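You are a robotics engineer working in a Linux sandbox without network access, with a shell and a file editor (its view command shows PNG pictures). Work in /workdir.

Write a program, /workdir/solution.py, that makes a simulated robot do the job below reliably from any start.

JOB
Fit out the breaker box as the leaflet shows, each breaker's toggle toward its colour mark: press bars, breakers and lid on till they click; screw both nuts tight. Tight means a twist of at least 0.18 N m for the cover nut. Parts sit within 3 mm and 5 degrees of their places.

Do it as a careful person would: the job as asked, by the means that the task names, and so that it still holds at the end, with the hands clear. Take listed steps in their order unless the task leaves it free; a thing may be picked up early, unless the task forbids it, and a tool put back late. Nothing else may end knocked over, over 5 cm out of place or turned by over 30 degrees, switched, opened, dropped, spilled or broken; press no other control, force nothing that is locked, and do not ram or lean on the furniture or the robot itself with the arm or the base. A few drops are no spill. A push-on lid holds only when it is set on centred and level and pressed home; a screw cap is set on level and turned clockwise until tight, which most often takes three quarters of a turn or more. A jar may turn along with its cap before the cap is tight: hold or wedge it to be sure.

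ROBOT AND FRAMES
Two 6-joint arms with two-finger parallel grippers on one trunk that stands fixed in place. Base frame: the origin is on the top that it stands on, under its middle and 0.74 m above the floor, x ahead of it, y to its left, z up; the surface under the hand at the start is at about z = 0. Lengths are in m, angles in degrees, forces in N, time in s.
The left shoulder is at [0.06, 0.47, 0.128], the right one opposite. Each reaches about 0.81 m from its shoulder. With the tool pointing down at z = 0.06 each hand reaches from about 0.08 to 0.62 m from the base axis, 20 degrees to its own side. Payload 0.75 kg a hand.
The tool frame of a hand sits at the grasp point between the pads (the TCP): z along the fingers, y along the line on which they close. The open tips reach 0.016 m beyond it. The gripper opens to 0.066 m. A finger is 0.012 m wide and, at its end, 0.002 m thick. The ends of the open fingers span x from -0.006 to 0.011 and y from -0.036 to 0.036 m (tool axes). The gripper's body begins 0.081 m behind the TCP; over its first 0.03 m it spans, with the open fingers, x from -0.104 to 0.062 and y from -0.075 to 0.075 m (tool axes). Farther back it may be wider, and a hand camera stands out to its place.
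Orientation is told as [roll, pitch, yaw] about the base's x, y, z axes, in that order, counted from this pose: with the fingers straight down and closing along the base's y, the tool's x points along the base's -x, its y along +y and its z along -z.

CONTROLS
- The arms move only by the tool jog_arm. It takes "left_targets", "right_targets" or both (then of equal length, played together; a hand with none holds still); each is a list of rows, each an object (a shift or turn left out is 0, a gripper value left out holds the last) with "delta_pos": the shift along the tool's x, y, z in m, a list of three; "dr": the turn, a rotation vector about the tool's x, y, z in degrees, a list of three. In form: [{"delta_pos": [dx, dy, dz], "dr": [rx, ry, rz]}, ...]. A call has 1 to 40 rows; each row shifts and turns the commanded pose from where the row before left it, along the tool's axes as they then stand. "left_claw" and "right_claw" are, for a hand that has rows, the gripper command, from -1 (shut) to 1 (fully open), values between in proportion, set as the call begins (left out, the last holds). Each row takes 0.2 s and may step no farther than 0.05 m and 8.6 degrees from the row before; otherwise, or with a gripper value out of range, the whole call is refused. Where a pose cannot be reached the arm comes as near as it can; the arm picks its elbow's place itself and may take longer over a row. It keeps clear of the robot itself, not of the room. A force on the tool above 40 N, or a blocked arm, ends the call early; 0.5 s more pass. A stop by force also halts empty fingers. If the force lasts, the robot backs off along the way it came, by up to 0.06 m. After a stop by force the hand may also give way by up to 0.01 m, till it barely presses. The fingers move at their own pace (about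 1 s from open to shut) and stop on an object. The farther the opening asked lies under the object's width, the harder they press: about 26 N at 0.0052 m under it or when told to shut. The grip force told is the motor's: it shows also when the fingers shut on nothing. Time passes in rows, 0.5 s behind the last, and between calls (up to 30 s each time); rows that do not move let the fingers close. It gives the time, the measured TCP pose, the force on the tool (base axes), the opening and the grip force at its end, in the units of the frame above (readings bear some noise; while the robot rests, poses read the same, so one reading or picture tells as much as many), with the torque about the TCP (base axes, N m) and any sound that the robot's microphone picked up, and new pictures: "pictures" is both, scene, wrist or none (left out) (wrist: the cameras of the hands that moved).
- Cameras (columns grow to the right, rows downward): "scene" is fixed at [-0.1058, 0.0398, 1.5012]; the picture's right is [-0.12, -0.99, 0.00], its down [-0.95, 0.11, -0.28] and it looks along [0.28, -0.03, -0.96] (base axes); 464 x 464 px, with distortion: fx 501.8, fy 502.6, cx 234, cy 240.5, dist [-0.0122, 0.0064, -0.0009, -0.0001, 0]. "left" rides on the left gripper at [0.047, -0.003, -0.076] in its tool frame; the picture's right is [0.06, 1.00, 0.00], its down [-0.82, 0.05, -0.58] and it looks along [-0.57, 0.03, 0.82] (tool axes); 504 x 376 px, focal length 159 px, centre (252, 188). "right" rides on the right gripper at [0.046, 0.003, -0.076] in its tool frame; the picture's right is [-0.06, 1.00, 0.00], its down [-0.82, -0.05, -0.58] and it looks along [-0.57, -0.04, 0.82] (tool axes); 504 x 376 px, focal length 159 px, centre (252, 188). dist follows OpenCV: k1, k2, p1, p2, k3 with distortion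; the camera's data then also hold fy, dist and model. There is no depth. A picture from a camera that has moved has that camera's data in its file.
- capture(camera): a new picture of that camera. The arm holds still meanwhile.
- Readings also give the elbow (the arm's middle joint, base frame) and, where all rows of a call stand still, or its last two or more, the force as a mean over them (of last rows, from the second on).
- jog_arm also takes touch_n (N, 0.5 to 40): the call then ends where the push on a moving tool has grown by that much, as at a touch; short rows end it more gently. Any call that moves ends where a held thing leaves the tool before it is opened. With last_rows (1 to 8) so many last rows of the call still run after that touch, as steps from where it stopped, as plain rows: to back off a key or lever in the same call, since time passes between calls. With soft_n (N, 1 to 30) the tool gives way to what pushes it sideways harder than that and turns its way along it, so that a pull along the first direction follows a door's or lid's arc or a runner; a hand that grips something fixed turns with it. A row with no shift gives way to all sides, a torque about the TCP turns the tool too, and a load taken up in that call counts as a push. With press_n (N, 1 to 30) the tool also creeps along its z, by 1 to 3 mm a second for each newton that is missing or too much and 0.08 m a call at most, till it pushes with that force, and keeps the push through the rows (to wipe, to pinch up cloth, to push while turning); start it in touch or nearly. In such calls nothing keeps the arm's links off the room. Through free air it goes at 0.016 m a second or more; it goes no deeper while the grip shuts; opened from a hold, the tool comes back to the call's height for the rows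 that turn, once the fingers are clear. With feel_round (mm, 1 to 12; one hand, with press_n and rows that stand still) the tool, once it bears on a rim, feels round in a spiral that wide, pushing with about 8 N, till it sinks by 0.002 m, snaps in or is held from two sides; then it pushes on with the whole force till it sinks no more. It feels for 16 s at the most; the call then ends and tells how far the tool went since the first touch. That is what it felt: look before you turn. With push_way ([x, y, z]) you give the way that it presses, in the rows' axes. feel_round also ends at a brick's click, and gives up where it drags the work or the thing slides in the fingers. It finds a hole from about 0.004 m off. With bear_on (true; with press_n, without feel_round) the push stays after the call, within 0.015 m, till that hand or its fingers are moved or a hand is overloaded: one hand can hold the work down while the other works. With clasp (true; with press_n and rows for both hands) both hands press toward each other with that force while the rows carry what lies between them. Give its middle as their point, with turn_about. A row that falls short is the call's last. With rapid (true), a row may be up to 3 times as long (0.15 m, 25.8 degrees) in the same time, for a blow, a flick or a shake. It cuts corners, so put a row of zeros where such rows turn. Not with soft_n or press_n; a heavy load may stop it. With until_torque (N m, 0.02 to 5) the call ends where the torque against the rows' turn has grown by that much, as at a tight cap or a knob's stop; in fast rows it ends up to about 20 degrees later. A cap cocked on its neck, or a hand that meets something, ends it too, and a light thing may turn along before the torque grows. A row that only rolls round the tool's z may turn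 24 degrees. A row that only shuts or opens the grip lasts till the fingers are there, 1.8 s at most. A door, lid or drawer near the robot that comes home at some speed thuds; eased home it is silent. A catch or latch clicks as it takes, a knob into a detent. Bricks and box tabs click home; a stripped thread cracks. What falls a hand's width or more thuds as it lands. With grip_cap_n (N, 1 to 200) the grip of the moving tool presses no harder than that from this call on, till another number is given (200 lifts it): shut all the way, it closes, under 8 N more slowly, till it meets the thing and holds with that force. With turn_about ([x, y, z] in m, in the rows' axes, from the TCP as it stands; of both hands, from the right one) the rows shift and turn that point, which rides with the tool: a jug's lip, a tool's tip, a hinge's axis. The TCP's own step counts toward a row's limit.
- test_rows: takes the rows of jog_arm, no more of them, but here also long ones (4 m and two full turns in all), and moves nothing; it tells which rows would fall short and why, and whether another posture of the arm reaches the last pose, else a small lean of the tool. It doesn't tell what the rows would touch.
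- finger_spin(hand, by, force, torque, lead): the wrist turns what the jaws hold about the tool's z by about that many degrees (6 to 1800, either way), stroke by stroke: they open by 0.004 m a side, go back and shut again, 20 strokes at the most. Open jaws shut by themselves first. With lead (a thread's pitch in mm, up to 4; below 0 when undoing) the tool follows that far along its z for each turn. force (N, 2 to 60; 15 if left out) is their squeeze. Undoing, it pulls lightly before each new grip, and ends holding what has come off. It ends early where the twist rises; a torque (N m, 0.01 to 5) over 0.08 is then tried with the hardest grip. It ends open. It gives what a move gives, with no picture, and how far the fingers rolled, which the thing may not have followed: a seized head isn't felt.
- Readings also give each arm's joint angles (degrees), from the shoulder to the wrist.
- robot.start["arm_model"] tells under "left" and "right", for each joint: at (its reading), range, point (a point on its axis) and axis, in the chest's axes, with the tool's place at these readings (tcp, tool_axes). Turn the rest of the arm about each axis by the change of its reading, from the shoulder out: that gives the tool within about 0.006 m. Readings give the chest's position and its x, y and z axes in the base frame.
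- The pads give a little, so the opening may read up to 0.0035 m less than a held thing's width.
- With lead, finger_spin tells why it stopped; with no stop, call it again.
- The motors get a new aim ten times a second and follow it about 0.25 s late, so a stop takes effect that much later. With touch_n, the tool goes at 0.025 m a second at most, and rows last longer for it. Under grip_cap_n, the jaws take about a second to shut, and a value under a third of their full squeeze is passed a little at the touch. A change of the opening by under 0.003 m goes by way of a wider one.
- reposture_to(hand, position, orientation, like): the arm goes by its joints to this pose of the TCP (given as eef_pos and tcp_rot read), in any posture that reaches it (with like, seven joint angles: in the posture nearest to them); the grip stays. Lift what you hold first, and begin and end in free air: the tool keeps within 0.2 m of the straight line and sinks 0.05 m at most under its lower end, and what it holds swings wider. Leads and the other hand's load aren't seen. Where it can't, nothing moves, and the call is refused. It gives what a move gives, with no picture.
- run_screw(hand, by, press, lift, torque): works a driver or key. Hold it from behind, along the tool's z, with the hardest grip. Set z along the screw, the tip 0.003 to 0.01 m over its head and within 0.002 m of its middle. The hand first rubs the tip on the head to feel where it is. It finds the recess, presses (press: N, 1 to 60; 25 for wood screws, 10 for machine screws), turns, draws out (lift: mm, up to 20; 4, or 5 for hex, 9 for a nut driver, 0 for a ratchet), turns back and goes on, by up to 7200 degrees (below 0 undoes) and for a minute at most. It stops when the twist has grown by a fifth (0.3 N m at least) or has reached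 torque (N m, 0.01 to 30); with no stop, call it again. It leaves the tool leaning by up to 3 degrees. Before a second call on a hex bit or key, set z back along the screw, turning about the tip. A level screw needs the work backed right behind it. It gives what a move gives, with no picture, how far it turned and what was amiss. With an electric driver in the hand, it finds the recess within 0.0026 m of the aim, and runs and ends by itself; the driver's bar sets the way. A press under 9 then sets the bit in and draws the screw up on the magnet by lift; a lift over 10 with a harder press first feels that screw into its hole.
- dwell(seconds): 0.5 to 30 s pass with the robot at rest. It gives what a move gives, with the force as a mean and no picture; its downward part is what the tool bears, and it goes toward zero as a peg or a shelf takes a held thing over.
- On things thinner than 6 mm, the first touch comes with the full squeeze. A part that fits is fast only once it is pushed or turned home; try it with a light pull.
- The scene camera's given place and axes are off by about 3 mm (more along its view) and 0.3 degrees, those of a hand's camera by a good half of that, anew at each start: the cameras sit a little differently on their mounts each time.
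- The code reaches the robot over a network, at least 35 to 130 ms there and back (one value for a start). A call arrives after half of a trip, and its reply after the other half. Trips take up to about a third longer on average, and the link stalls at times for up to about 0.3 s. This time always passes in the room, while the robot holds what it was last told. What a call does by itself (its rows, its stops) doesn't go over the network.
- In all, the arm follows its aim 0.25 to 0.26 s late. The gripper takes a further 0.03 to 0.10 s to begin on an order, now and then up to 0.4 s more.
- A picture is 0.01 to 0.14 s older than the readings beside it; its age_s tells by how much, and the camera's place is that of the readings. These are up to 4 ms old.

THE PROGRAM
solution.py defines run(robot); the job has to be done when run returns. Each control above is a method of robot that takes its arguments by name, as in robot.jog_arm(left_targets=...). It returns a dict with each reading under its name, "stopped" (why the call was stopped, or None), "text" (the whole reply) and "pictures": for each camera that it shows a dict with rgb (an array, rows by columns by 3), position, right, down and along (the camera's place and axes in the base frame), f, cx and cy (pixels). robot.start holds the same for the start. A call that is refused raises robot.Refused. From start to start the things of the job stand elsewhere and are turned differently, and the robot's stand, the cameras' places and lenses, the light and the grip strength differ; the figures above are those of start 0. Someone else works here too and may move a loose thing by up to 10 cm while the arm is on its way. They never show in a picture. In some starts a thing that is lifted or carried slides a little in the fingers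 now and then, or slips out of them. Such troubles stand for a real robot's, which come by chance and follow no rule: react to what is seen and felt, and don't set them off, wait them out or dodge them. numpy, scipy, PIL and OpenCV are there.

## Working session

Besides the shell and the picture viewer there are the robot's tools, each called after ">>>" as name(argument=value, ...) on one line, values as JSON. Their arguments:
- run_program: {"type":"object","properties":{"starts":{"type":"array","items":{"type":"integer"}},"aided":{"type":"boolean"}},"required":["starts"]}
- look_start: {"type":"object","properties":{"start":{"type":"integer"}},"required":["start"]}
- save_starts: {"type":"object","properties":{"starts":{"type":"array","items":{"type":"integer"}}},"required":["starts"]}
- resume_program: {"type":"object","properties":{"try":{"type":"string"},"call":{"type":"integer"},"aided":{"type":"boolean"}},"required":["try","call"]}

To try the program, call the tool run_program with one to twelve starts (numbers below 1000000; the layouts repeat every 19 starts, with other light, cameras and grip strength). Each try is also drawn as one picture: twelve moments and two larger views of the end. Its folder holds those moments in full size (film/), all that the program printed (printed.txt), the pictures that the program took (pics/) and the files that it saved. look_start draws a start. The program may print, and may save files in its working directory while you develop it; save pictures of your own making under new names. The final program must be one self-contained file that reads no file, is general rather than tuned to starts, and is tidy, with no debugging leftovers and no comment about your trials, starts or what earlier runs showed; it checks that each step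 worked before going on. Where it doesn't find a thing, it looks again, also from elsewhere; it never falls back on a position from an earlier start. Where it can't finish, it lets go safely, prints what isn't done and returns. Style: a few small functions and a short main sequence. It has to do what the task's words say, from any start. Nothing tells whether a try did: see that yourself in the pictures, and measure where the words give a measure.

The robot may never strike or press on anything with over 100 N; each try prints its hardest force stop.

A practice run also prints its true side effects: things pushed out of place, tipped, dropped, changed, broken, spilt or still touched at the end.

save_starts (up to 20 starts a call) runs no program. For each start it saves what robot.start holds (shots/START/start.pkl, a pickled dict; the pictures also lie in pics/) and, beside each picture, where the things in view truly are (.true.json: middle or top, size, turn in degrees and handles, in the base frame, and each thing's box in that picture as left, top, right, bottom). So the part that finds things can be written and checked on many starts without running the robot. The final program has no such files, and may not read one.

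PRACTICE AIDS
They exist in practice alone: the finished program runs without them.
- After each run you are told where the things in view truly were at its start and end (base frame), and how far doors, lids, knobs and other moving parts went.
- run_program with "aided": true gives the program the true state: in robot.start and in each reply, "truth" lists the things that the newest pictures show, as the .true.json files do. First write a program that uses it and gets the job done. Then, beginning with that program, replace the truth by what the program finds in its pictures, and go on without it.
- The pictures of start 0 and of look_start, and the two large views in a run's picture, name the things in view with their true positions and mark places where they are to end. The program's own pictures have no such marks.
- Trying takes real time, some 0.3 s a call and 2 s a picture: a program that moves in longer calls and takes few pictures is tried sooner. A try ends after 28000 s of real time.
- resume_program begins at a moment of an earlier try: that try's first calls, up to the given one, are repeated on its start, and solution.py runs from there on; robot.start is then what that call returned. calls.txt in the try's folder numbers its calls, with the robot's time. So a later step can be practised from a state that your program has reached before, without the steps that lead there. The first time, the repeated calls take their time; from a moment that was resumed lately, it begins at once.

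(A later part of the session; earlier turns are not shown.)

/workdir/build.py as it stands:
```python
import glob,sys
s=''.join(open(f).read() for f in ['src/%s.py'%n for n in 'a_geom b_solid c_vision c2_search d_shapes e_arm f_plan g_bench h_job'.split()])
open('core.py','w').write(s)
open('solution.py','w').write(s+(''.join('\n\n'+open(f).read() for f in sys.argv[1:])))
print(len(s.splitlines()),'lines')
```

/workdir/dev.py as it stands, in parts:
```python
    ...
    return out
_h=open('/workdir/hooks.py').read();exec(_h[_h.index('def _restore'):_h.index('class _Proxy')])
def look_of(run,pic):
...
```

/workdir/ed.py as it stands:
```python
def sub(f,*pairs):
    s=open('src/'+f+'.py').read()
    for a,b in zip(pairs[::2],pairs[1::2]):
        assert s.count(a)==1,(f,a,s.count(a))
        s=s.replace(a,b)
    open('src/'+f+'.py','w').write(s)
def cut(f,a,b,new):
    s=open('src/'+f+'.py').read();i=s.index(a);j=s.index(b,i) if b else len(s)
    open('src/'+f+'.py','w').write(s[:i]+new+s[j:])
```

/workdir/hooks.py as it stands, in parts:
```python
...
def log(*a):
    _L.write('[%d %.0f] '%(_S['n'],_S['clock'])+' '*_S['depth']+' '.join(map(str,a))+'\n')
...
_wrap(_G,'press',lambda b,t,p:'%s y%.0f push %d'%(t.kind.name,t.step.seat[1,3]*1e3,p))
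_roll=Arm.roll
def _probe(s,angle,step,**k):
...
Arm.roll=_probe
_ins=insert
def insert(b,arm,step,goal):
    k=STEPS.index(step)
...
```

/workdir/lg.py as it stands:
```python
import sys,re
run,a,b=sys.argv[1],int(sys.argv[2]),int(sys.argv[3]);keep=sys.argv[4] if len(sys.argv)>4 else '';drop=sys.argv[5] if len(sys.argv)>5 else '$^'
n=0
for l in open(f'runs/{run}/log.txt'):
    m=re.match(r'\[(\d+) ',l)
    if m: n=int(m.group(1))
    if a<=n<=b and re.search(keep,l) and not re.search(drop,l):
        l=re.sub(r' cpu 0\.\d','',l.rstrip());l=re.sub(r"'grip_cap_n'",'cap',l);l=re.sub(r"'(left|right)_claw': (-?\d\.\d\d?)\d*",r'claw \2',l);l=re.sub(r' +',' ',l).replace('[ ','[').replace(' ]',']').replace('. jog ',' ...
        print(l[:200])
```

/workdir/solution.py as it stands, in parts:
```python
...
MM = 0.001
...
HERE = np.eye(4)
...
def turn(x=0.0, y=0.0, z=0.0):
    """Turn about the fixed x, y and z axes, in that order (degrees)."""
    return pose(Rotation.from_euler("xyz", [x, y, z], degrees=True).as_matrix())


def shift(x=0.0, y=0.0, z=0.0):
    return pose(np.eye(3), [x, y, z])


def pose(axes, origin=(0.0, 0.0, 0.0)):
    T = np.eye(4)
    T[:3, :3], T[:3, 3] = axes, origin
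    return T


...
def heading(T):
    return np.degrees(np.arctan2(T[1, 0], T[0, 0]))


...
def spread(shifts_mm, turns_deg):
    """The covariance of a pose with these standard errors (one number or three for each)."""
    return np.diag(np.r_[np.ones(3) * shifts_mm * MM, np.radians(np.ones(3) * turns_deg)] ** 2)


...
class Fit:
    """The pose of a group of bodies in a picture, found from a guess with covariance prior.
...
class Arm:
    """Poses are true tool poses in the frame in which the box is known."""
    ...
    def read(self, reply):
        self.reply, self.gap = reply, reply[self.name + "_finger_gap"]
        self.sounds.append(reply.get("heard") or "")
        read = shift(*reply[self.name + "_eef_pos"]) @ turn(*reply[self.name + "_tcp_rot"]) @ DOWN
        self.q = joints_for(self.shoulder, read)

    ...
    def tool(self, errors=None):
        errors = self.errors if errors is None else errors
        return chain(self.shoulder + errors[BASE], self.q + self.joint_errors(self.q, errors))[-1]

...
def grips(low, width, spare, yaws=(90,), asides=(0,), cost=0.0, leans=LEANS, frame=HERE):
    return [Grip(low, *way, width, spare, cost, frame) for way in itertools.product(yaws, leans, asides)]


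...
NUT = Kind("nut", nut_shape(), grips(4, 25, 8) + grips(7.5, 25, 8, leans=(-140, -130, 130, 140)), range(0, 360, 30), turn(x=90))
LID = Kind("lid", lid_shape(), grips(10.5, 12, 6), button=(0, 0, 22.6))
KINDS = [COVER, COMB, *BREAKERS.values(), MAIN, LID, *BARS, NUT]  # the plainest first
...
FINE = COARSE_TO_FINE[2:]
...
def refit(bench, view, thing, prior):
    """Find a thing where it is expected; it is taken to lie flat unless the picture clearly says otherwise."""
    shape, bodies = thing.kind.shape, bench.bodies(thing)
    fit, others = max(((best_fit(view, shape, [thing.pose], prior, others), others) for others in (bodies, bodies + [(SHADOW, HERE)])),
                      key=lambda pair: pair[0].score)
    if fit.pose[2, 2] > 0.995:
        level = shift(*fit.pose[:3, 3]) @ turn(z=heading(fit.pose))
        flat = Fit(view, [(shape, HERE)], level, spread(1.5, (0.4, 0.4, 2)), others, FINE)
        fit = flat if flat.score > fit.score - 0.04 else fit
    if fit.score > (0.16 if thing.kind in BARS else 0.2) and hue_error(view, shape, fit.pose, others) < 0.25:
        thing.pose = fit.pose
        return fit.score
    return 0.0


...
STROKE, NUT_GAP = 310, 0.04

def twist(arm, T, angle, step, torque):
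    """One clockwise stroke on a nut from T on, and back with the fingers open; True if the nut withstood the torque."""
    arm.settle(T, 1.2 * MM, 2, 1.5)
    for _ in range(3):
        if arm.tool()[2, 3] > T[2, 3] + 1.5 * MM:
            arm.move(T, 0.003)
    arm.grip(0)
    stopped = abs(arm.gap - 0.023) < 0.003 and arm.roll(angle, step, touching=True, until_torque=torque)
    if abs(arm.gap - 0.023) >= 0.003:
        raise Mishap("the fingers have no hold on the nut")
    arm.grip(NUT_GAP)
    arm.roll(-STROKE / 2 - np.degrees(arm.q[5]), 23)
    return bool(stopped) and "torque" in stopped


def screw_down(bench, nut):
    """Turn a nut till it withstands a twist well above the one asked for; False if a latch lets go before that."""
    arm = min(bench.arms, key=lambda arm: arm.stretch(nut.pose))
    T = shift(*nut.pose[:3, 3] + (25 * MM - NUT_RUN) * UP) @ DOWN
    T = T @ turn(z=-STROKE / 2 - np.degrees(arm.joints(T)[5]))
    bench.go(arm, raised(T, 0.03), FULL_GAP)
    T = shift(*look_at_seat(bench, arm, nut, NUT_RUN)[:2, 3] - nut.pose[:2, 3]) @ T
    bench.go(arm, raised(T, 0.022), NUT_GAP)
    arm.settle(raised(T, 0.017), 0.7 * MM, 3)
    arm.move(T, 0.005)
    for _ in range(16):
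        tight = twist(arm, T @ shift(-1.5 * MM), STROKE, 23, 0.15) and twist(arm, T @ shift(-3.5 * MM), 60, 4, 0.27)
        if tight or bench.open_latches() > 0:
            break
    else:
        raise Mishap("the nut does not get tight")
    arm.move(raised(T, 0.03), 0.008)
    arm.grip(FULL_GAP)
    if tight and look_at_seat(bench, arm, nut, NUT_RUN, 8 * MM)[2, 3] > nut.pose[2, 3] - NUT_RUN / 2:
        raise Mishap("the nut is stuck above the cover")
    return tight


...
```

```bash
cd /workdir && python3 - <<'E'
exec(open('ed.py').read())
sub('f_plan','grips(10.5, 12, 6), button=(0, 0, 22.6)','grips(12.5, 12, 6), button=(0, 0, 22.6)')
sub('h_job','''        level = shift(*fit.pose[:3, 3]) @ turn(z=heading(fit.pose))
        flat = Fit(view, [(shape, HERE)], level, spread(1.5, (0.4, 0.4, 2)), others, FINE)
''','''        level = shift(*fit.pose[:2, 3], thing.pose[2, 3]) @ turn(z=heading(fit.pose))
        flat = Fit(view, [(shape, HERE)], level, spread((1.5, 1.5, 0.8), (0.4, 0.4, 2)), others, FINE)
''','''def twist(arm, T, angle, step, torque):
    """One clockwise stroke on a nut from T on, and back with the fingers open; True if the nut withstood the torque."""
''','''def run_down(arm):
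    """Turn a nut quickly; True if it comes to bear on the cover."""
    return "torque" in (arm.roll(STROKE, 23, touching=True, until_torque=0.15) or "")


def tighten(arm):
    """Turn a nut in small steps and read the twist; True if it withstands well over 0.18 N m twice running."""
    withstood, twists = 0.0, [0.0]
    while withstood < 0.35 and len(twists) < 20:
        arm.roll(3, 3, touching=True)
        twists.append(arm.reply[arm.name + "_torque"][2])
        withstood = max(withstood, min(twists[-2:]))
    return withstood > 0.26


def twist(arm, T, stroke):
    """Grip a nut at T, make one clockwise stroke, and turn back with the fingers open; gives the stroke's result."""
''','''    stopped = abs(arm.gap - 0.023) < 0.003 and arm.roll(angle, step, touching=True, until_torque=torque)
''','''    result = abs(arm.gap - 0.023) < 0.003 and stroke(arm)
''','''    return bool(stopped) and "torque" in stopped
''','''    return result
''','twist(arm, T @ shift(-1.5 * MM), STROKE, 23, 0.15) and twist(arm, T @ shift(-3.5 * MM), 60, 4, 0.27)','twist(arm, T @ shift(-1.5 * MM), run_down) and twist(arm, T @ shift(-3.5 * MM), tighten)')
s=open('hooks.py').read()
a=s.index('_roll=Arm.roll');b=s.index('_ins=insert\n')
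s=s[:a]+'''_tg=tighten
def tighten(s):
    def yaw():
        s.robot.capture(camera=s.name);L=[t for t in _S['truth'] if t['name']=='cover nut']
        return min(L,key=lambda t:np.linalg.norm(s.tool()[:3,3]-t['centre']))['yaw'] if L else None
    out=[];ro=s.roll;y0=yaw();q0=s.q[5]
    def roll(*a,**k): r=ro(*a,**k);out.append('%.2f/%.1f'%(s.reply[s.name+'_torque'][2],s.gap*1e3));return r
    s.roll=roll
    try: r=_tg(s)
    finally: del s.roll
    log('PROBE',r,y0,yaw(),'q6 %.0f'%np.degrees(s.q[5]-q0),*out);return r
'''+s[b:]
open('hooks.py','w').write(s)
E
rm probe.txt; python3 build.py hooks.py; python3 -c "import ast;ast.parse(open('/workdir/solution.py').read())"; python3 lg.py 029_start87 690 800 'plan|refit|!!|PRINT|STEP|STOCK|search|take_stock' | cut -c1-170;  python3 lg.py 029_start87 0 100 'STOCK nut|take_stock|search' | cut -c1-170
```

```text
1646 lines
[751 1279] ==== STEP 13 nut open 0 cpu 208
[751 1279] !! plan no nut is to be seen
[751 1279] PRINT Mishap: no nut is to be seen.
[753 1283] > take_stock [0.31 0.14 0.14]
[769 1304] < search [] cpu 4.3
[769 1304] < search []
[769 1304] < take_stock missing []
 STOCK lid [375.1 234 10] yaw 89.9 tilt 0.6 | true-est [0 3 -0.3] yaw 90 tilt 0
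 STOCK nut [435.4 -347.7 14.7] yaw 21.8 tilt 1.9 | true-est [2.6 -8.9 -5.3] yaw 94 tilt 0 cpu 4.6
[769 1304] < plan nut right cost 0.4 lean 0 w 25 final True from [435.4 -347.7 14.7] yaw 21.8 tilt 1.9 to [313.4 -103.7 86.6] yaw -0.2 tilt 0.0
[772 1318] refit nut 0.00 (0.06) [0 0 0] [0 0 0] | true-est [2.6 -8.9 -5.3] yaw 94 tilt 0
[772 1318] !! pick_up the nut is not where it was
[772 1318] PRINT Mishap: the nut is not where it was.
[774 1322] > take_stock [0.43 -0.34 0.09]
[788 1339] < search [] cpu 3.5
[788 1339] < search []
[788 1339] < take_stock missing []
 STOCK lid [375.1 234 10] yaw 89.9 tilt 0.6 | true-est [0 3 -0.3] yaw 90 tilt 0
 STOCK nut [436.1 -359.6 10.2] yaw 21.5 tilt 4.5 | true-est [2.3 2 -0.8] yaw 94 tilt 0 cpu 3.7
[788 1339] < plan nut right cost 0.8 lean 5 w 25 final True from [436.1 -359.6 10.2] yaw -128.6 tilt 4.5 to [313.4 -103.7 86.6] yaw 89.8 tilt 0.0
[790 1349] refit nut 0.60 (0.60) [-0.7 -0.2 -1.3] [3.5 2.9 -0.3] | true-est [2.5 2.8 0.5] yaw 94 tilt 0
[793 1352] refit nut 0.58 (0.58) [0.3 -0.1 -0.1] [-0 0 -0.1] | true-est [2.2 2.9 0.6] yaw 94 tilt 0
[20 51] > take_stock None
[69 119] < search ['nut'] cpu 63.0
[87 184] < search ['nut'] cpu 11.5
```

>>> run_program(starts=[97,98,100,101,102,103,104,105,106,107,108,109], aided=true)

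```text
start 97: the program ran to its end; ended at 1190 s after 763 calls; force stops 0; side effects: none; picture: runs/030_start97/film.png
truly, at the start (base frame, m): busbar comb middle [0.51, 0.025, 0.024], turned -90.0 degrees; breaker box cover middle [0.362, 0.44, 0.045], turned 177.0 degrees; earth terminal bar middle [0.482, -0.043, 0.021], turned 92.0 degrees; neutral terminal bar middle [0.532, 0.156, 0.021], turned -18.0 degrees; main breaker block middle [0.504, -0.408, 0.046], turned -43.0 degrees; twenty amp breaker middle [0.445, -0.19, 0.046], turned -90.0 degrees; ten amp breaker middle [0.3, -0.31, 0.046], turned -90.0 degrees; sixteen amp breaker middle [0.3, -0.19, 0.046], turned -90.0 degrees; sixteen amp breaker middle [0.445, -0.31, 0.046], turned -90.0 degrees; twenty amp breaker middle [0.3, -0.37, 0.046], turned -90.0 degrees; ten amp breaker middle [0.445, -0.25, 0.046], turned -90.0 degrees; sixteen amp breaker middle [0.3, -0.25, 0.046], turned -90.0 degrees; cover nut middle [0.507, 0.203, 0.019], turned -90.0 degrees; cover nut middle [0.48, -0.149, 0.019], turned 41.0 degrees; window lid middle [0.375, 0.237, 0.021], turned 0.0 degrees; breaker box back middle [0.315, 0.025, 0.052], turned -90.0 degrees
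truly, at the end (base frame, m): breaker box cover middle [0.313, 0.026, 0.059], turned 90.0 degrees; main breaker block middle [0.313, 0.089, 0.054], turned -90.0 degrees; twenty amp breaker middle [0.313, -0.011, 0.054], turned -90.0 degrees; ten amp breaker middle [0.313, 0.044, 0.054], turned -90.0 degrees; sixteen amp breaker middle [0.313, 0.007, 0.054], turned -90.0 degrees; sixteen amp breaker middle [0.313, 0.025, 0.054], turned -90.0 degrees; twenty amp breaker middle [0.313, 0.062, 0.054], turned -90.0 degrees; ten amp breaker middle [0.313, -0.029, 0.054], turned -90.0 degrees; sixteen amp breaker middle [0.313, -0.047, 0.054], turned -90.0 degrees; cover nut middle [0.313, 0.15, 0.09], turned -75.0 degrees; cover nut middle [0.313, -0.1, 0.09], turned -158.0 degrees; window lid middle [0.313, 0.026, 0.099], turned -90.0 degrees; breaker box back middle [0.313, 0.025, 0.052], turned -90.0 degrees
[269] Mishap: the yellow breaker is no longer held as it was.

start 98: the program ran to its end; ended at 1147 s after 678 calls; force stops 0; side effects: none; picture: runs/030_start98/film.png
truly, at the start (base frame, m): busbar comb middle [0.51, 0.025, 0.024], turned -90.0 degrees; breaker box cover middle [0.369, 0.443, 0.045], turned -139.0 degrees; earth terminal bar middle [0.546, -0.241, 0.021], turned -22.0 degrees; neutral terminal bar middle [0.474, 0.15, 0.021], turned 83.0 degrees; main breaker block middle [0.202, -0.282, 0.046], turned 0.0 degrees; twenty amp breaker middle [0.445, -0.19, 0.046], turned -90.0 degrees; ten amp breaker middle [0.3, -0.31, 0.046], turned -90.0 degrees; sixteen amp breaker middle [0.3, -0.19, 0.046], turned -90.0 degrees; sixteen amp breaker middle [0.445, -0.31, 0.046], turned -90.0 degrees; twenty amp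 breaker middle [0.3, -0.37, 0.046], turned -90.0 degrees; ten amp breaker middle [0.445, -0.25, 0.046], turned -90.0 degrees; sixteen amp breaker middle [0.3, -0.25, 0.046], turned -90.0 degrees; cover nut middle [0.521, 0.229, 0.019], turned 174.0 degrees; window lid middle [0.375, 0.237, 0.021], turned 0.0 degrees; breaker box back middle [0.315, 0.025, 0.052], turned -90.0 degrees; breaker box work board middle [0.375, 0.025, 0.01], turned -90.0 degrees
truly, at the end (base frame, m): breaker box cover middle [0.313, 0.026, 0.059], turned 90.0 degrees; main breaker block middle [0.313, 0.09, 0.054], turned -90.0 degrees; twenty amp breaker middle [0.313, -0.011, 0.054], turned -90.0 degrees; ten amp breaker middle [0.313, -0.029, 0.054], turned -90.0 degrees; sixteen amp breaker middle [0.313, 0.008, 0.054], turned -90.0 degrees; sixteen amp breaker middle [0.313, -0.047, 0.054], turned -90.0 degrees; twenty amp breaker middle [0.313, 0.062, 0.054], turned -90.0 degrees; ten amp breaker middle [0.313, 0.044, 0.054], turned -90.0 degrees; sixteen amp breaker middle [0.313, 0.026, 0.054], turned -90.0 degrees; cover nut middle [0.313, 0.151, 0.09], turned -55.0 degrees; cover nut middle [0.313, -0.099, 0.09], turned 18.0 degrees; window lid middle [0.313, 0.026, 0.099], turned -90.0 degrees; breaker box back middle [0.313, 0.026, 0.052], turned -90.0 degrees; breaker box work board middle [0.373, 0.026, 0.01], turned -90.0 degrees

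start 100: the program ran to its end; ended at 1170 s after 678 calls; force stops 0; side effects: none; picture: runs/030_start100/film.png
truly, at the start (base frame, m): busbar comb middle [0.46, 0.075, 0.024], turned -90.0 degrees; breaker box cover middle [0.428, 0.459, 0.044], turned -4.0 degrees; earth terminal bar middle [0.427, -0.101, 0.021], turned -174.0 degrees; neutral terminal bar middle [0.406, -0.051, 0.021], turned 107.0 degrees; main breaker block middle [0.264, -0.47, 0.037], turned -92.0 degrees; twenty amp breaker middle [0.395, -0.14, 0.046], turned -90.0 degrees; ten amp breaker middle [0.25, -0.26, 0.046], turned -90.0 degrees; sixteen amp breaker middle [0.25, -0.14, 0.046], turned -90.0 degrees; sixteen amp breaker middle [0.395, -0.26, 0.046], turned -90.0 degrees; twenty amp breaker middle [0.25, -0.32, 0.046], turned -90.0 degrees; ten amp breaker middle [0.395, -0.2, 0.046], turned -90.0 degrees; sixteen amp breaker middle [0.25, -0.2, 0.046], turned -90.0 degrees; cover nut middle [0.494, 0.004, 0.019], turned -24.0 degrees; cover nut middle [0.474, -0.157, 0.019], turned 18.0 degrees; window lid middle [0.325, 0.287, 0.021], turned 0.0 degrees; breaker box back middle [0.265, 0.075, 0.052], turned -90.0 degrees
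truly, at the end (base frame, m): breaker box cover middle [0.262, 0.076, 0.059], turned -90.0 degrees; main breaker block middle [0.262, 0.139, 0.054], turned -90.0 degrees; twenty amp breaker middle [0.262, 0.039, 0.054], turned -90.0 degrees; ten amp breaker middle [0.262, 0.02, 0.054], turned -90.0 degrees; sixteen amp breaker middle [0.262, 0.002, 0.054], turned -90.0 degrees; sixteen amp breaker middle [0.262, 0.057, 0.054], turned -90.0 degrees; twenty amp breaker middle [0.262, 0.111, 0.054], turned -90.0 degrees; ten amp breaker middle [0.262, 0.093, 0.054], turned -91.0 degrees; sixteen amp breaker middle [0.262, 0.075, 0.054], turned -90.0 degrees; cover nut middle [0.262, 0.2, 0.09], turned 47.0 degrees; cover nut middle [0.262, -0.05, 0.09], turned -41.0 degrees; window lid middle [0.262, 0.076, 0.099], turned -90.0 degrees; breaker box back middle [0.262, 0.075, 0.052], turned -90.0 degrees; breaker box work board middle [0.323, 0.075, 0.01], turned -90.0 degrees

start 101: the program ran to its end; ended at 908 s after 591 calls; force stops 0; side effects: none; picture: runs/030_start101/film.png
truly, at the start (base frame, m): busbar comb middle [0.46, 0.075, 0.024], turned -90.0 degrees; breaker box cover middle [0.349, 0.523, 0.045], turned 73.0 degrees; earth terminal bar middle [0.396, 0.016, 0.021], turned -70.0 degrees; neutral terminal bar middle [0.457, 0.255, 0.021], turned 152.0 degrees; main breaker block middle [0.217, -0.459, 0.037], turned 51.0 degrees; twenty amp breaker middle [0.395, -0.14, 0.046], turned -90.0 degrees; ten amp breaker middle [0.25, -0.26, 0.046], turned -90.0 degrees; sixteen amp breaker middle [0.25, -0.14, 0.046], turned -90.0 degrees; sixteen amp breaker middle [0.395, -0.26, 0.046], turned -90.0 degrees;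 twenty amp breaker middle [0.25, -0.32, 0.046], turned -90.0 degrees; ten amp breaker middle [0.395, -0.2, 0.046], turned -90.0 degrees; sixteen amp breaker middle [0.25, -0.2, 0.046], turned -90.0 degrees; cover nut middle [0.396, 0.213, 0.019], turned 110.0 degrees; cover nut middle [0.481, -0.225, 0.019], turned 54.0 degrees; window lid middle [0.325, 0.287, 0.021], turned 0.0 degrees; breaker box back middle [0.265, 0.075, 0.052], turned -90.0 degrees
truly, at the end (base frame, m): breaker box cover middle [0.264, 0.075, 0.059], turned 90.0 degrees; main breaker block middle [0.264, 0.138, 0.054], turned -90.0 degrees; twenty amp breaker middle [0.264, 0.038, 0.054], turned -90.0 degrees; ten amp breaker middle [0.264, 0.02, 0.054], turned -90.0 degrees; sixteen amp breaker middle [0.264, 0.056, 0.054], turned -90.0 degrees; sixteen amp breaker middle [0.264, 0.074, 0.054], turned -90.0 degrees; twenty amp breaker middle [0.264, 0.111, 0.054], turned -90.0 degrees; ten amp breaker middle [0.264, 0.093, 0.054], turned -90.0 degrees; sixteen amp breaker middle [0.264, 0.002, 0.054], turned -90.0 degrees; cover nut middle [0.264, 0.199, 0.09], turned 109.0 degrees; cover nut middle [0.264, -0.051, 0.09], turned -3.0 degrees; window lid middle [0.264, 0.075, 0.099], turned -90.0 degrees; breaker box back middle [0.264, 0.074, 0.052], turned -90.0 degrees; breaker box work board middle [0.324, 0.075, 0.01], turned -90.0 degrees

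start 102: the program ran to its end; ended at 1001 s after 618 calls; force stops 0; side effects: none; picture: runs/030_start102/film.png
truly, at the start (base frame, m): busbar comb middle [0.51, 0.025, 0.024], turned -90.0 degrees; breaker box cover middle [0.315, 0.447, 0.045], turned 84.0 degrees; earth terminal bar middle [0.439, -0.038, 0.021], turned -95.0 degrees; neutral terminal bar middle [0.481, 0.061, 0.021], turned -84.0 degrees; main breaker block middle [0.277, -0.444, 0.043], turned -179.0 degrees; twenty amp breaker middle [0.445, -0.19, 0.046], turned -90.0 degrees; ten amp breaker middle [0.3, -0.31, 0.046], turned -90.0 degrees; sixteen amp breaker middle [0.3, -0.19, 0.046], turned -90.0 degrees; sixteen amp breaker middle [0.445, -0.31, 0.046], turned -90.0 degrees; twenty amp breaker middle [0.3, -0.37, 0.046], turned -90.0 degrees; ten amp breaker middle [0.445, -0.25, 0.046], turned -90.0 degrees; sixteen amp breaker middle [0.3, -0.25, 0.046], turned -90.0 degrees; cover nut middle [0.533, 0.139, 0.019], turned -14.0 degrees; cover nut middle [0.593, -0.255, 0.01], turned -35.0 degrees; window lid middle [0.472, 0.273, 0.021], turned -94.0 degrees; breaker box back middle [0.315, 0.025, 0.052], turned -90.0 degrees
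truly, at the end (base frame, m): breaker box cover middle [0.314, 0.025, 0.059], turned -90.0 degrees; main breaker block middle [0.313, 0.089, 0.054], turned -90.0 degrees; twenty amp breaker middle [0.313, -0.011, 0.054], turned -90.0 degrees; ten amp breaker middle [0.313, 0.043, 0.054], turned -90.0 degrees; sixteen amp breaker middle [0.313, -0.048, 0.054], turned -90.0 degrees; sixteen amp breaker middle [0.313, 0.025, 0.054], turned -90.0 degrees; twenty amp breaker middle [0.313, 0.062, 0.054], turned -90.0 degrees; ten amp breaker middle [0.313, -0.029, 0.054], turned -90.0 degrees; sixteen amp breaker middle [0.313, 0.007, 0.054], turned -90.0 degrees; cover nut middle [0.313, 0.15, 0.09], turned 85.0 degrees; cover nut middle [0.313, -0.1, 0.09], turned 61.0 degrees; window lid middle [0.314, 0.025, 0.099], turned 90.0 degrees; breaker box back middle [0.313, 0.025, 0.052], turned -90.0 degrees

start 103: the program ran to its end; ended at 1268 s after 776 calls; force stops 0; side effects: none; picture: runs/030_start103/film.png
truly, at the start (base frame, m): busbar comb middle [0.46, 0.075, 0.024], turned -90.0 degrees; breaker box cover middle [0.336, 0.469, 0.049], turned 167.0 degrees; earth terminal bar middle [0.457, 0.331, 0.021], turned -129.0 degrees; neutral terminal bar middle [0.476, 0.256, 0.021], turned -25.0 degrees; main breaker block middle [0.154, -0.174, 0.046], turned -178.0 degrees; twenty amp breaker middle [0.395, -0.14, 0.046], turned -90.0 degrees; ten amp breaker middle [0.25, -0.26, 0.046], turned -90.0 degrees; sixteen amp breaker middle [0.25, -0.14, 0.046], turned -90.0 degrees; sixteen amp breaker middle [0.395, -0.26, 0.046], turned -90.0 degrees; twenty amp breaker middle [0.25, -0.32, 0.046], turned -90.0 degrees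; ten amp breaker middle [0.395, -0.2, 0.046], turned -90.0 degrees; sixteen amp breaker middle [0.25, -0.2, 0.046], turned -90.0 degrees; cover nut middle [0.39, 0.207, 0.019], turned 179.0 degrees; cover nut middle [0.478, -0.266, 0.019], turned 79.0 degrees; window lid middle [0.316, 0.307, 0.021], turned -154.0 degrees; breaker box back middle [0.265, 0.075, 0.052], turned -90.0 degrees
truly, at the end (base frame, m): breaker box cover middle [0.263, 0.074, 0.059], turned 90.0 degrees; main breaker block middle [0.264, 0.139, 0.054], turned -90.0 degrees; twenty amp breaker middle [0.264, 0.039, 0.054], turned -90.0 degrees; ten amp breaker middle [0.264, 0.02, 0.054], turned -90.0 degrees; sixteen amp breaker middle [0.264, 0.002, 0.054], turned -90.0 degrees; sixteen amp breaker middle [0.264, 0.057, 0.054], turned -90.0 degrees; twenty amp breaker middle [0.264, 0.111, 0.054], turned -90.0 degrees; ten amp breaker middle [0.264, 0.093, 0.054], turned -90.0 degrees; sixteen amp breaker middle [0.264, 0.075, 0.054], turned -90.0 degrees; cover nut middle [0.264, 0.2, 0.09], turned 127.0 degrees; cover nut middle [0.264, -0.05, 0.09], turned 63.0 degrees; window lid middle [0.263, 0.074, 0.099], turned -90.0 degrees; breaker box back middle [0.264, 0.075, 0.052], turned -90.0 degrees; breaker box work board middle [0.323, 0.076, 0.01], turned -90.0 degrees
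[474] Mishap: the cover is no longer held as it was.

start 104: the program ran to its end; ended at 1004 s after 630 calls; force stops 0; side effects: none; picture: runs/030_start104/film.png
truly, at the start (base frame, m): busbar comb middle [0.46, -0.025, 0.024], turned -90.0 degrees; breaker box cover middle [0.341, 0.365, 0.045], turned -15.0 degrees; earth terminal bar middle [0.417, -0.001, 0.021], turned -151.0 degrees; neutral terminal bar middle [0.349, -0.21, 0.021], turned -178.0 degrees; main breaker block middle [0.155, -0.322, 0.046], turned 27.0 degrees; twenty amp breaker middle [0.395, -0.24, 0.046], turned -90.0 degrees; ten amp breaker middle [0.25, -0.36, 0.046], turned -90.0 degrees; sixteen amp breaker middle [0.25, -0.24, 0.046], turned -90.0 degrees; sixteen amp breaker middle [0.395, -0.36, 0.046], turned -90.0 degrees; twenty amp breaker middle [0.25, -0.42, 0.046], turned -90.0 degrees; ten amp breaker middle [0.395, -0.3, 0.046], turned -90.0 degrees; sixteen amp breaker middle [0.25, -0.3, 0.046], turned -90.0 degrees; cover nut middle [0.207, 0.148, 0.019], turned -11.0 degrees; cover nut middle [0.388, -0.086, 0.019], turned -164.0 degrees; window lid middle [0.325, 0.187, 0.021], turned 0.0 degrees; breaker box back middle [0.265, -0.025, 0.052], turned -90.0 degrees
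truly, at the end (base frame, m): breaker box cover middle [0.263, -0.025, 0.059], turned -90.0 degrees; main breaker block middle [0.263, 0.038, 0.054], turned -90.0 degrees; twenty amp breaker middle [0.263, 0.011, 0.054], turned -90.0 degrees; ten amp breaker middle [0.263, -0.007, 0.054], turned -90.0 degrees; sixteen amp breaker middle [0.263, -0.025, 0.054], turned -90.0 degrees; sixteen amp breaker middle [0.263, -0.098, 0.054], turned -90.0 degrees; twenty amp breaker middle [0.263, -0.062, 0.054], turned -90.0 degrees; ten amp breaker middle [0.263, -0.08, 0.054], turned -90.0 degrees; sixteen amp breaker middle [0.263, -0.044, 0.054], turned -90.0 degrees; cover nut middle [0.264, 0.1, 0.09], turned 135.0 degrees; cover nut middle [0.263, -0.15, 0.09], turned -117.0 degrees; window lid middle [0.263, -0.025, 0.099], turned -90.0 degrees; breaker box back middle [0.263, -0.025, 0.052], turned -90.0 degrees

start 105: the program ran to its end; ended at 945 s after 569 calls; force stops 0; side effects: none; picture: runs/030_start105/film.png
truly, at the start (base frame, m): busbar comb middle [0.46, 0.025, 0.024], turned -90.0 degrees; breaker box cover middle [0.396, 0.45, 0.043], turned 175.0 degrees; earth terminal bar middle [0.485, -0.153, 0.021], turned 61.0 degrees; neutral terminal bar middle [0.405, 0.07, 0.021], turned -90.0 degrees; main breaker block middle [0.449, -0.392, 0.046], turned 82.0 degrees; twenty amp breaker middle [0.395, -0.19, 0.046], turned -90.0 degrees; ten amp breaker middle [0.25, -0.31, 0.046], turned -90.0 degrees; sixteen amp breaker middle [0.25, -0.19, 0.046], turned -90.0 degrees; sixteen amp breaker middle [0.395, -0.31, 0.046], turned -90.0 degrees; twenty amp breaker middle [0.25, -0.37, 0.046], turned -90.0 degrees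; ten amp breaker middle [0.395, -0.25, 0.046], turned -90.0 degrees; sixteen amp breaker middle [0.25, -0.25, 0.046], turned -90.0 degrees; cover nut middle [0.203, 0.242, 0.019], turned -22.0 degrees; cover nut middle [0.42, -0.125, 0.019], turned 149.0 degrees; window lid middle [0.325, 0.237, 0.021], turned 0.0 degrees; breaker box work board middle [0.325, 0.025, 0.01], turned -90.0 degrees
truly, at the end (base frame, m): breaker box cover middle [0.264, 0.024, 0.059], turned 90.0 degrees; main breaker block middle [0.264, 0.088, 0.054], turned -90.0 degrees; twenty amp breaker middle [0.264, -0.012, 0.054], turned -90.0 degrees; ten amp breaker middle [0.264, -0.03, 0.054], turned -90.0 degrees; sixteen amp breaker middle [0.264, -0.049, 0.054], turned -90.0 degrees; sixteen amp breaker middle [0.264, 0.006, 0.054], turned -90.0 degrees; twenty amp breaker middle [0.264, 0.061, 0.054], turned -90.0 degrees; ten amp breaker middle [0.264, 0.042, 0.054], turned -90.0 degrees; sixteen amp breaker middle [0.264, 0.024, 0.054], turned -90.0 degrees; cover nut middle [0.264, 0.149, 0.09], turned 12.0 degrees; cover nut middle [0.264, -0.101, 0.09], turned -81.0 degrees; window lid middle [0.264, 0.024, 0.099], turned -90.0 degrees; breaker box back middle [0.264, 0.024, 0.052], turned -90.0 degrees; breaker box work board middle [0.324, 0.024, 0.01], turned -90.0 degrees

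start 106: the program ran to its end; ended at 994 s after 590 calls; force stops 0; side effects: none; picture: runs/030_start106/film.png
truly, at the start (base frame, m): busbar comb middle [0.51, 0.025, 0.024], turned -90.0 degrees; breaker box cover middle [0.377, 0.436, 0.045], turned 35.0 degrees; earth terminal bar middle [0.476, 0.146, 0.021], turned -145.0 degrees; neutral terminal bar middle [0.457, 0.085, 0.021], turned -172.0 degrees; main breaker block middle [0.483, -0.423, 0.046], turned -91.0 degrees; twenty amp breaker middle [0.445, -0.19, 0.046], turned -90.0 degrees; ten amp breaker middle [0.3, -0.31, 0.046], turned -90.0 degrees; sixteen amp breaker middle [0.3, -0.19, 0.046], turned -90.0 degrees; sixteen amp breaker middle [0.445, -0.31, 0.046], turned -90.0 degrees; twenty amp breaker middle [0.3, -0.37, 0.046], turned -90.0 degrees; ten amp breaker middle [0.445, -0.25, 0.046], turned -90.0 degrees; sixteen amp breaker middle [0.3, -0.25, 0.046], turned -90.0 degrees; cover nut middle [0.455, 0.041, 0.019], turned 23.0 degrees; cover nut middle [0.438, -0.357, 0.019], turned 3.0 degrees; window lid middle [0.375, 0.237, 0.021], turned 0.0 degrees; breaker box back middle [0.315, 0.025, 0.052], turned -90.0 degrees
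truly, at the end (base frame, m): breaker box cover middle [0.314, 0.025, 0.059], turned -90.0 degrees; main breaker block middle [0.314, 0.088, 0.054], turned -90.0 degrees; twenty amp breaker middle [0.313, -0.012, 0.054], turned -90.0 degrees; ten amp breaker middle [0.313, -0.03, 0.054], turned -90.0 degrees; sixteen amp breaker middle [0.313, -0.048, 0.054], turned -90.0 degrees; sixteen amp breaker middle [0.314, 0.025, 0.054], turned -90.0 degrees; twenty amp breaker middle [0.314, 0.061, 0.054], turned -91.0 degrees; ten amp breaker middle [0.314, 0.043, 0.054], turned -90.0 degrees; sixteen amp breaker middle [0.313, 0.006, 0.054], turned -91.0 degrees; cover nut middle [0.314, 0.15, 0.09], turned 121.0 degrees; cover nut middle [0.313, -0.1, 0.09], turned 135.0 degrees; window lid middle [0.314, 0.025, 0.099], turned -90.0 degrees; breaker box back middle [0.314, 0.025, 0.052], turned -90.0 degrees

start 107: the program ran to its end; ended at 1046 s after 639 calls; force stops 0; side effects: none; picture: runs/030_start107/film.png
truly, at the start (base frame, m): busbar comb middle [0.51, 0.025, 0.024], turned -90.0 degrees; breaker box cover middle [0.359, 0.468, 0.045], turned 74.0 degrees; earth terminal bar middle [0.529, -0.237, 0.021], turned -110.0 degrees; neutral terminal bar middle [0.455, -0.134, 0.021], turned 120.0 degrees; main breaker block middle [0.532, -0.344, 0.046], turned -7.0 degrees; twenty amp breaker middle [0.445, -0.19, 0.046], turned -90.0 degrees; ten amp breaker middle [0.3, -0.31, 0.046], turned -90.0 degrees; sixteen amp breaker middle [0.3, -0.19, 0.046], turned -90.0 degrees; sixteen amp breaker middle [0.445, -0.31, 0.046], turned -90.0 degrees; twenty amp breaker middle [0.3, -0.37, 0.046], turned -90.0 degrees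; ten amp breaker middle [0.445, -0.25, 0.046], turned -90.0 degrees; sixteen amp breaker middle [0.3, -0.25, 0.046], turned -90.0 degrees; cover nut middle [0.54, -0.177, 0.019], turned -54.0 degrees; cover nut middle [0.525, -0.09, 0.019], turned 102.0 degrees; window lid middle [0.281, 0.263, 0.021], turned -180.0 degrees
truly, at the end (base frame, m): breaker box cover middle [0.314, 0.024, 0.059], turned 90.0 degrees; main breaker block middle [0.313, 0.088, 0.054], turned -90.0 degrees; twenty amp breaker middle [0.313, -0.012, 0.054], turned -90.0 degrees; ten amp breaker middle [0.313, 0.043, 0.054], turned -90.0 degrees; sixteen amp breaker middle [0.313, -0.048, 0.054], turned -90.0 degrees; sixteen amp breaker middle [0.313, 0.024, 0.054], turned -90.0 degrees; twenty amp breaker middle [0.313, 0.061, 0.054], turned -90.0 degrees; ten amp breaker middle [0.313, -0.03, 0.054], turned -90.0 degrees; sixteen amp breaker middle [0.313, 0.006, 0.054], turned -90.0 degrees; cover nut middle [0.313, -0.101, 0.09], turned -79.0 degrees; cover nut middle [0.314, 0.149, 0.09], turned -157.0 degrees; window lid middle [0.314, 0.024, 0.099], turned 90.0 degrees; breaker box back middle [0.313, 0.024, 0.052], turned -90.0 degrees

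start 108: the program ran to its end; ended at 1141 s after 744 calls; force stops 0; side effects: none; picture: runs/030_start108/film.png
truly, at the start (base frame, m): busbar comb middle [0.46, 0.075, 0.024], turned -90.0 degrees; breaker box cover middle [0.386, 0.491, 0.045], turned 150.0 degrees; earth terminal bar middle [0.424, 0.15, 0.021], turned -116.0 degrees; neutral terminal bar middle [0.393, -0.064, 0.021], turned -62.0 degrees; main breaker block middle [0.485, -0.374, 0.043], turned 151.0 degrees; twenty amp breaker middle [0.395, -0.14, 0.046], turned -90.0 degrees; ten amp breaker middle [0.25, -0.26, 0.046], turned -90.0 degrees; sixteen amp breaker middle [0.25, -0.14, 0.046], turned -90.0 degrees; sixteen amp breaker middle [0.395, -0.26, 0.046], turned -90.0 degrees; twenty amp breaker middle [0.25, -0.32, 0.046], turned -90.0 degrees; ten amp breaker middle [0.395, -0.2, 0.046], turned -90.0 degrees; sixteen amp breaker middle [0.25, -0.2, 0.046], turned -90.0 degrees; cover nut middle [0.243, 0.299, 0.019], turned 157.0 degrees; cover nut middle [0.384, -0.317, 0.019], turned -106.0 degrees; window lid middle [0.398, 0.278, 0.021], turned -5.0 degrees; breaker box work board middle [0.325, 0.075, 0.01], turned -90.0 degrees
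truly, at the end (base frame, m): breaker box cover middle [0.263, 0.073, 0.059], turned 90.0 degrees; main breaker block middle [0.263, 0.136, 0.054], turned -90.0 degrees; twenty amp breaker middle [0.263, 0.036, 0.054], turned -90.0 degrees; ten amp breaker middle [0.263, 0.018, 0.054], turned -90.0 degrees; sixteen amp breaker middle [0.263, 0.054, 0.054], turned -91.0 degrees; sixteen amp breaker middle [0.263, -0.001, 0.054], turned -90.0 degrees; twenty amp breaker middle [0.263, 0.109, 0.054], turned -90.0 degrees; ten amp breaker middle [0.263, 0.09, 0.054], turned -90.0 degrees; sixteen amp breaker middle [0.263, 0.072, 0.054], turned -90.0 degrees; cover nut middle [0.263, 0.197, 0.09], turned -107.0 degrees; cover nut middle [0.263, -0.053, 0.09], turned 143.0 degrees; window lid middle [0.263, 0.073, 0.099], turned -90.0 degrees; breaker box back middle [0.263, 0.072, 0.052], turned -90.0 degrees; breaker box work board middle [0.323, 0.072, 0.01], turned -90.0 degrees

start 109: the program ran to its end; ended at 1042 s after 659 calls; force stops 0; side effects: none; picture: runs/030_start109/film.png
truly, at the start (base frame, m): busbar comb middle [0.51, -0.025, 0.024], turned -90.0 degrees; breaker box cover middle [0.385, 0.413, 0.045], turned -140.0 degrees; earth terminal bar middle [0.43, -0.173, 0.021], turned 78.0 degrees; neutral terminal bar middle [0.464, 0.029, 0.021], turned -124.0 degrees; main breaker block middle [0.499, -0.53, 0.037], turned 87.0 degrees; twenty amp breaker middle [0.445, -0.24, 0.046], turned -90.0 degrees; ten amp breaker middle [0.3, -0.36, 0.046], turned -90.0 degrees; sixteen amp breaker middle [0.3, -0.24, 0.046], turned -90.0 degrees; sixteen amp breaker middle [0.445, -0.36, 0.046], turned -90.0 degrees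; twenty amp breaker middle [0.3, -0.42, 0.046], turned -90.0 degrees; ten amp breaker middle [0.445, -0.3, 0.046], turned -90.0 degrees; sixteen amp breaker middle [0.3, -0.3, 0.046], turned -90.0 degrees; cover nut middle [0.544, 0.1, 0.019], turned 104.0 degrees; cover nut middle [0.429, 0.099, 0.019], turned 175.0 degrees; window lid middle [0.375, 0.187, 0.021], turned 0.0 degrees; breaker box back middle [0.315, -0.025, 0.052], turned -90.0 degrees
truly, at the end (base frame, m): breaker box cover middle [0.313, -0.025, 0.059], turned 90.0 degrees; main breaker block middle [0.314, 0.038, 0.054], turned -90.0 degrees; twenty amp breaker middle [0.314, -0.062, 0.054], turned -90.0 degrees; ten amp breaker middle [0.314, -0.08, 0.054], turned -90.0 degrees; sixteen amp breaker middle [0.314, -0.043, 0.054], turned -90.0 degrees; sixteen amp breaker middle [0.314, -0.098, 0.054], turned -90.0 degrees; twenty amp breaker middle [0.314, 0.011, 0.054], turned -90.0 degrees; ten amp breaker middle [0.314, -0.007, 0.054], turned -90.0 degrees; sixteen amp breaker middle [0.314, -0.025, 0.054], turned -90.0 degrees; cover nut middle [0.314, -0.15, 0.09], turned 62.0 degrees; cover nut middle [0.314, 0.1, 0.09], turned 23.0 degrees; window lid middle [0.313, -0.025, 0.099], turned -90.0 degrees; breaker box back middle [0.314, -0.025, 0.052], turned -90.0 degrees
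[250] Mishap: the blue breaker has slid in the fingers.
[282] Mishap: the blue breaker has slid in the fingers.
```

```bash
cd /workdir; grep -h PROBE runs/030_start*/log.txt | cut -c1-220 | head -60
```

```text
[560 970]   PROBE True 69.0 47.0 q6 34 0.16/24.4 0.15/24.4 0.25/24.4 0.21/24.2 0.15/24.2 0.14/23.8 0.21/23.1 0.22/23.1 0.31/23.1 0.30/23.1 0.38/23.1 0.41/23.1
[647 1118]   PROBE True -38.0 -41.0 q6 16 0.18/24.2 0.13/24.0 0.05/23.5 0.24/23.1 0.50/23.1 0.58/23.1
[456 703]   PROBE True 110.0 109.0 q6 18 0.13/24.6 0.14/24.2 0.05/23.8 -0.04/23.4 0.17/23.0 0.44/23.0 0.58/23.0
[545 844]   PROBE True 1.0 -3.0 q6 24 0.20/25.0 0.23/24.6 0.18/24.6 0.13/24.2 0.04/23.8 0.18/23.4 0.29/23.0 0.51/23.0 0.54/23.0
[512 804]   PROBE True 87.0 86.0 q6 37 0.36/24.5 0.34/24.8 0.33/24.8 0.28/24.8 0.28/24.8 0.19/24.8 0.11/24.5 0.10/24.3 -0.08/23.5 0.11/23.2 0.26/23.0 0.37/23.0 0.47/23.0
[587 947]   PROBE True 62.0 61.0 q6 4 0.39/24.5 0.37/24.5
[633 1044]   PROBE True 131.0 127.0 q6 46 0.32/24.3 0.35/24.5 0.28/24.8 0.33/25.0 0.27/25.0 0.25/25.0 0.20/25.0 0.19/25.0 0.10/24.8 0.05/24.5 0.10/23.8 0.13/23.5 0.15/23.2 0.29/23.2 0.39/23.2 0.36/23.5
[727 1194]   PROBE True 69.0 63.0 q6 56 0.26/24.3 0.27/24.3 0.25/24.5 0.22/24.8 0.21/25.0 0.17/25.0 0.18/25.0 0.18/25.0 0.14/25.0 0.12/24.8 -0.02/24.0 -0.01/23.5 0.16/23.5 0.24/23.2 0.25/23.2 0.29/23.5 0.35/23.5 0.33/23.
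[498 797]   PROBE True 137.0 136.0 q6 31 0.42/24.6 0.33/24.8 0.36/24.8 0.30/24.6 0.26/24.6 0.20/24.4 0.18/24.2 0.03/23.5 0.23/23.2 0.41/23.0 0.53/23.0
[592 946]   PROBE True -101.0 -117.0 q6 37 0.13/24.8 0.21/24.8 0.26/24.8 0.32/24.8 0.29/24.8 0.30/24.6 0.21/24.6 0.17/24.2 0.14/23.9 0.06/23.5 0.28/23.2 0.35/23.2 0.43/23.2
[463 756]   PROBE True 14.0 12.0 q6 19 0.15/24.3 0.14/24.3 0.06/23.9 -0.03/23.6 0.17/23.2 0.41/23.2 0.47/23.2
[541 898]   PROBE True -78.0 -81.0 q6 6 0.28/23.2 0.46/23.2 0.56/23.2
[473 799]   PROBE True 132.0 121.0 q6 11 0.31/23.4 0.31/23.4 0.37/23.4 0.40/23.4
[556 940]   PROBE True 137.0 135.0 q6 13 0.00/23.8 0.12/23.4 0.26/23.1 0.44/23.1 0.48/23.1
[503 832]   PROBE True -154.0 -157.0 q6 13 0.13/23.8 -0.02/23.2 0.28/23.2 0.47/23.0 0.44/23.0
[596 983]   PROBE True -51.0 -79.0 q6 40 0.09/24.4 0.13/24.4 0.14/24.4 0.20/24.2 0.12/23.8 0.16/23.4 0.18/23.2 0.24/23.2 0.25/23.2 0.29/23.2 0.29/23.2 0.33/23.2 0.39/23.2 0.44/23.2
[614 936]   PROBE True -104.0 -107.0 q6 10 0.06/23.2 0.27/23.0 0.42/23.1 0.48/23.1
[707 1085]   PROBE True 162.0 143.0 q6 19 0.23/24.2 0.23/24.2 0.30/24.2 0.32/24.2 0.34/24.2 0.41/24.2 0.43/24.2
[511 809]   PROBE True 25.0 23.0 q6 13 0.08/24.1 0.02/23.7 0.19/23.2 0.40/23.2 0.42/23.2
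[620 983]   PROBE True 85.0 62.0 q6 34 0.04/23.9 0.01/23.7 0.11/23.4 0.16/23.4 0.18/23.2 0.16/23.2 0.21/23.2 0.25/23.2 0.30/23.2 0.29/23.2 0.38/23.2 0.39/23.2
[633 989]   PROBE True -70.0 -75.0 q6 25 0.30/24.8 0.27/24.7 0.24/24.7 0.20/24.3 0.16/24.1 0.08/23.6 0.24/23.3 0.37/23.1 0.39/23.1
[730 1139]   PROBE True -146.0 -158.0 q6 34 0.24/24.8 0.33/24.8 0.33/24.8 0.30/24.8 0.26/24.7 0.24/24.5 0.17/24.3 0.15/24.0 0.09/23.5 0.26/23.1 0.37/23.0 0.40/23.0
[565 954]   PROBE True -37.0 -55.0 q6 49 0.19/24.8 0.19/24.8 0.18/24.8 0.31/24.8 0.32/24.8 0.36/24.8 0.26/24.8 0.29/24.8 0.30/24.8 0.26/24.8 0.22/24.7 0.17/24.5 0.03/23.8 0.08/23.5 0.26/23.1 0.39/23.1 0.40/23.1
[645 1093]   PROBE True 25.0 18.0 q6 7 0.31/24.7 0.35/24.7 0.43/24.7
```

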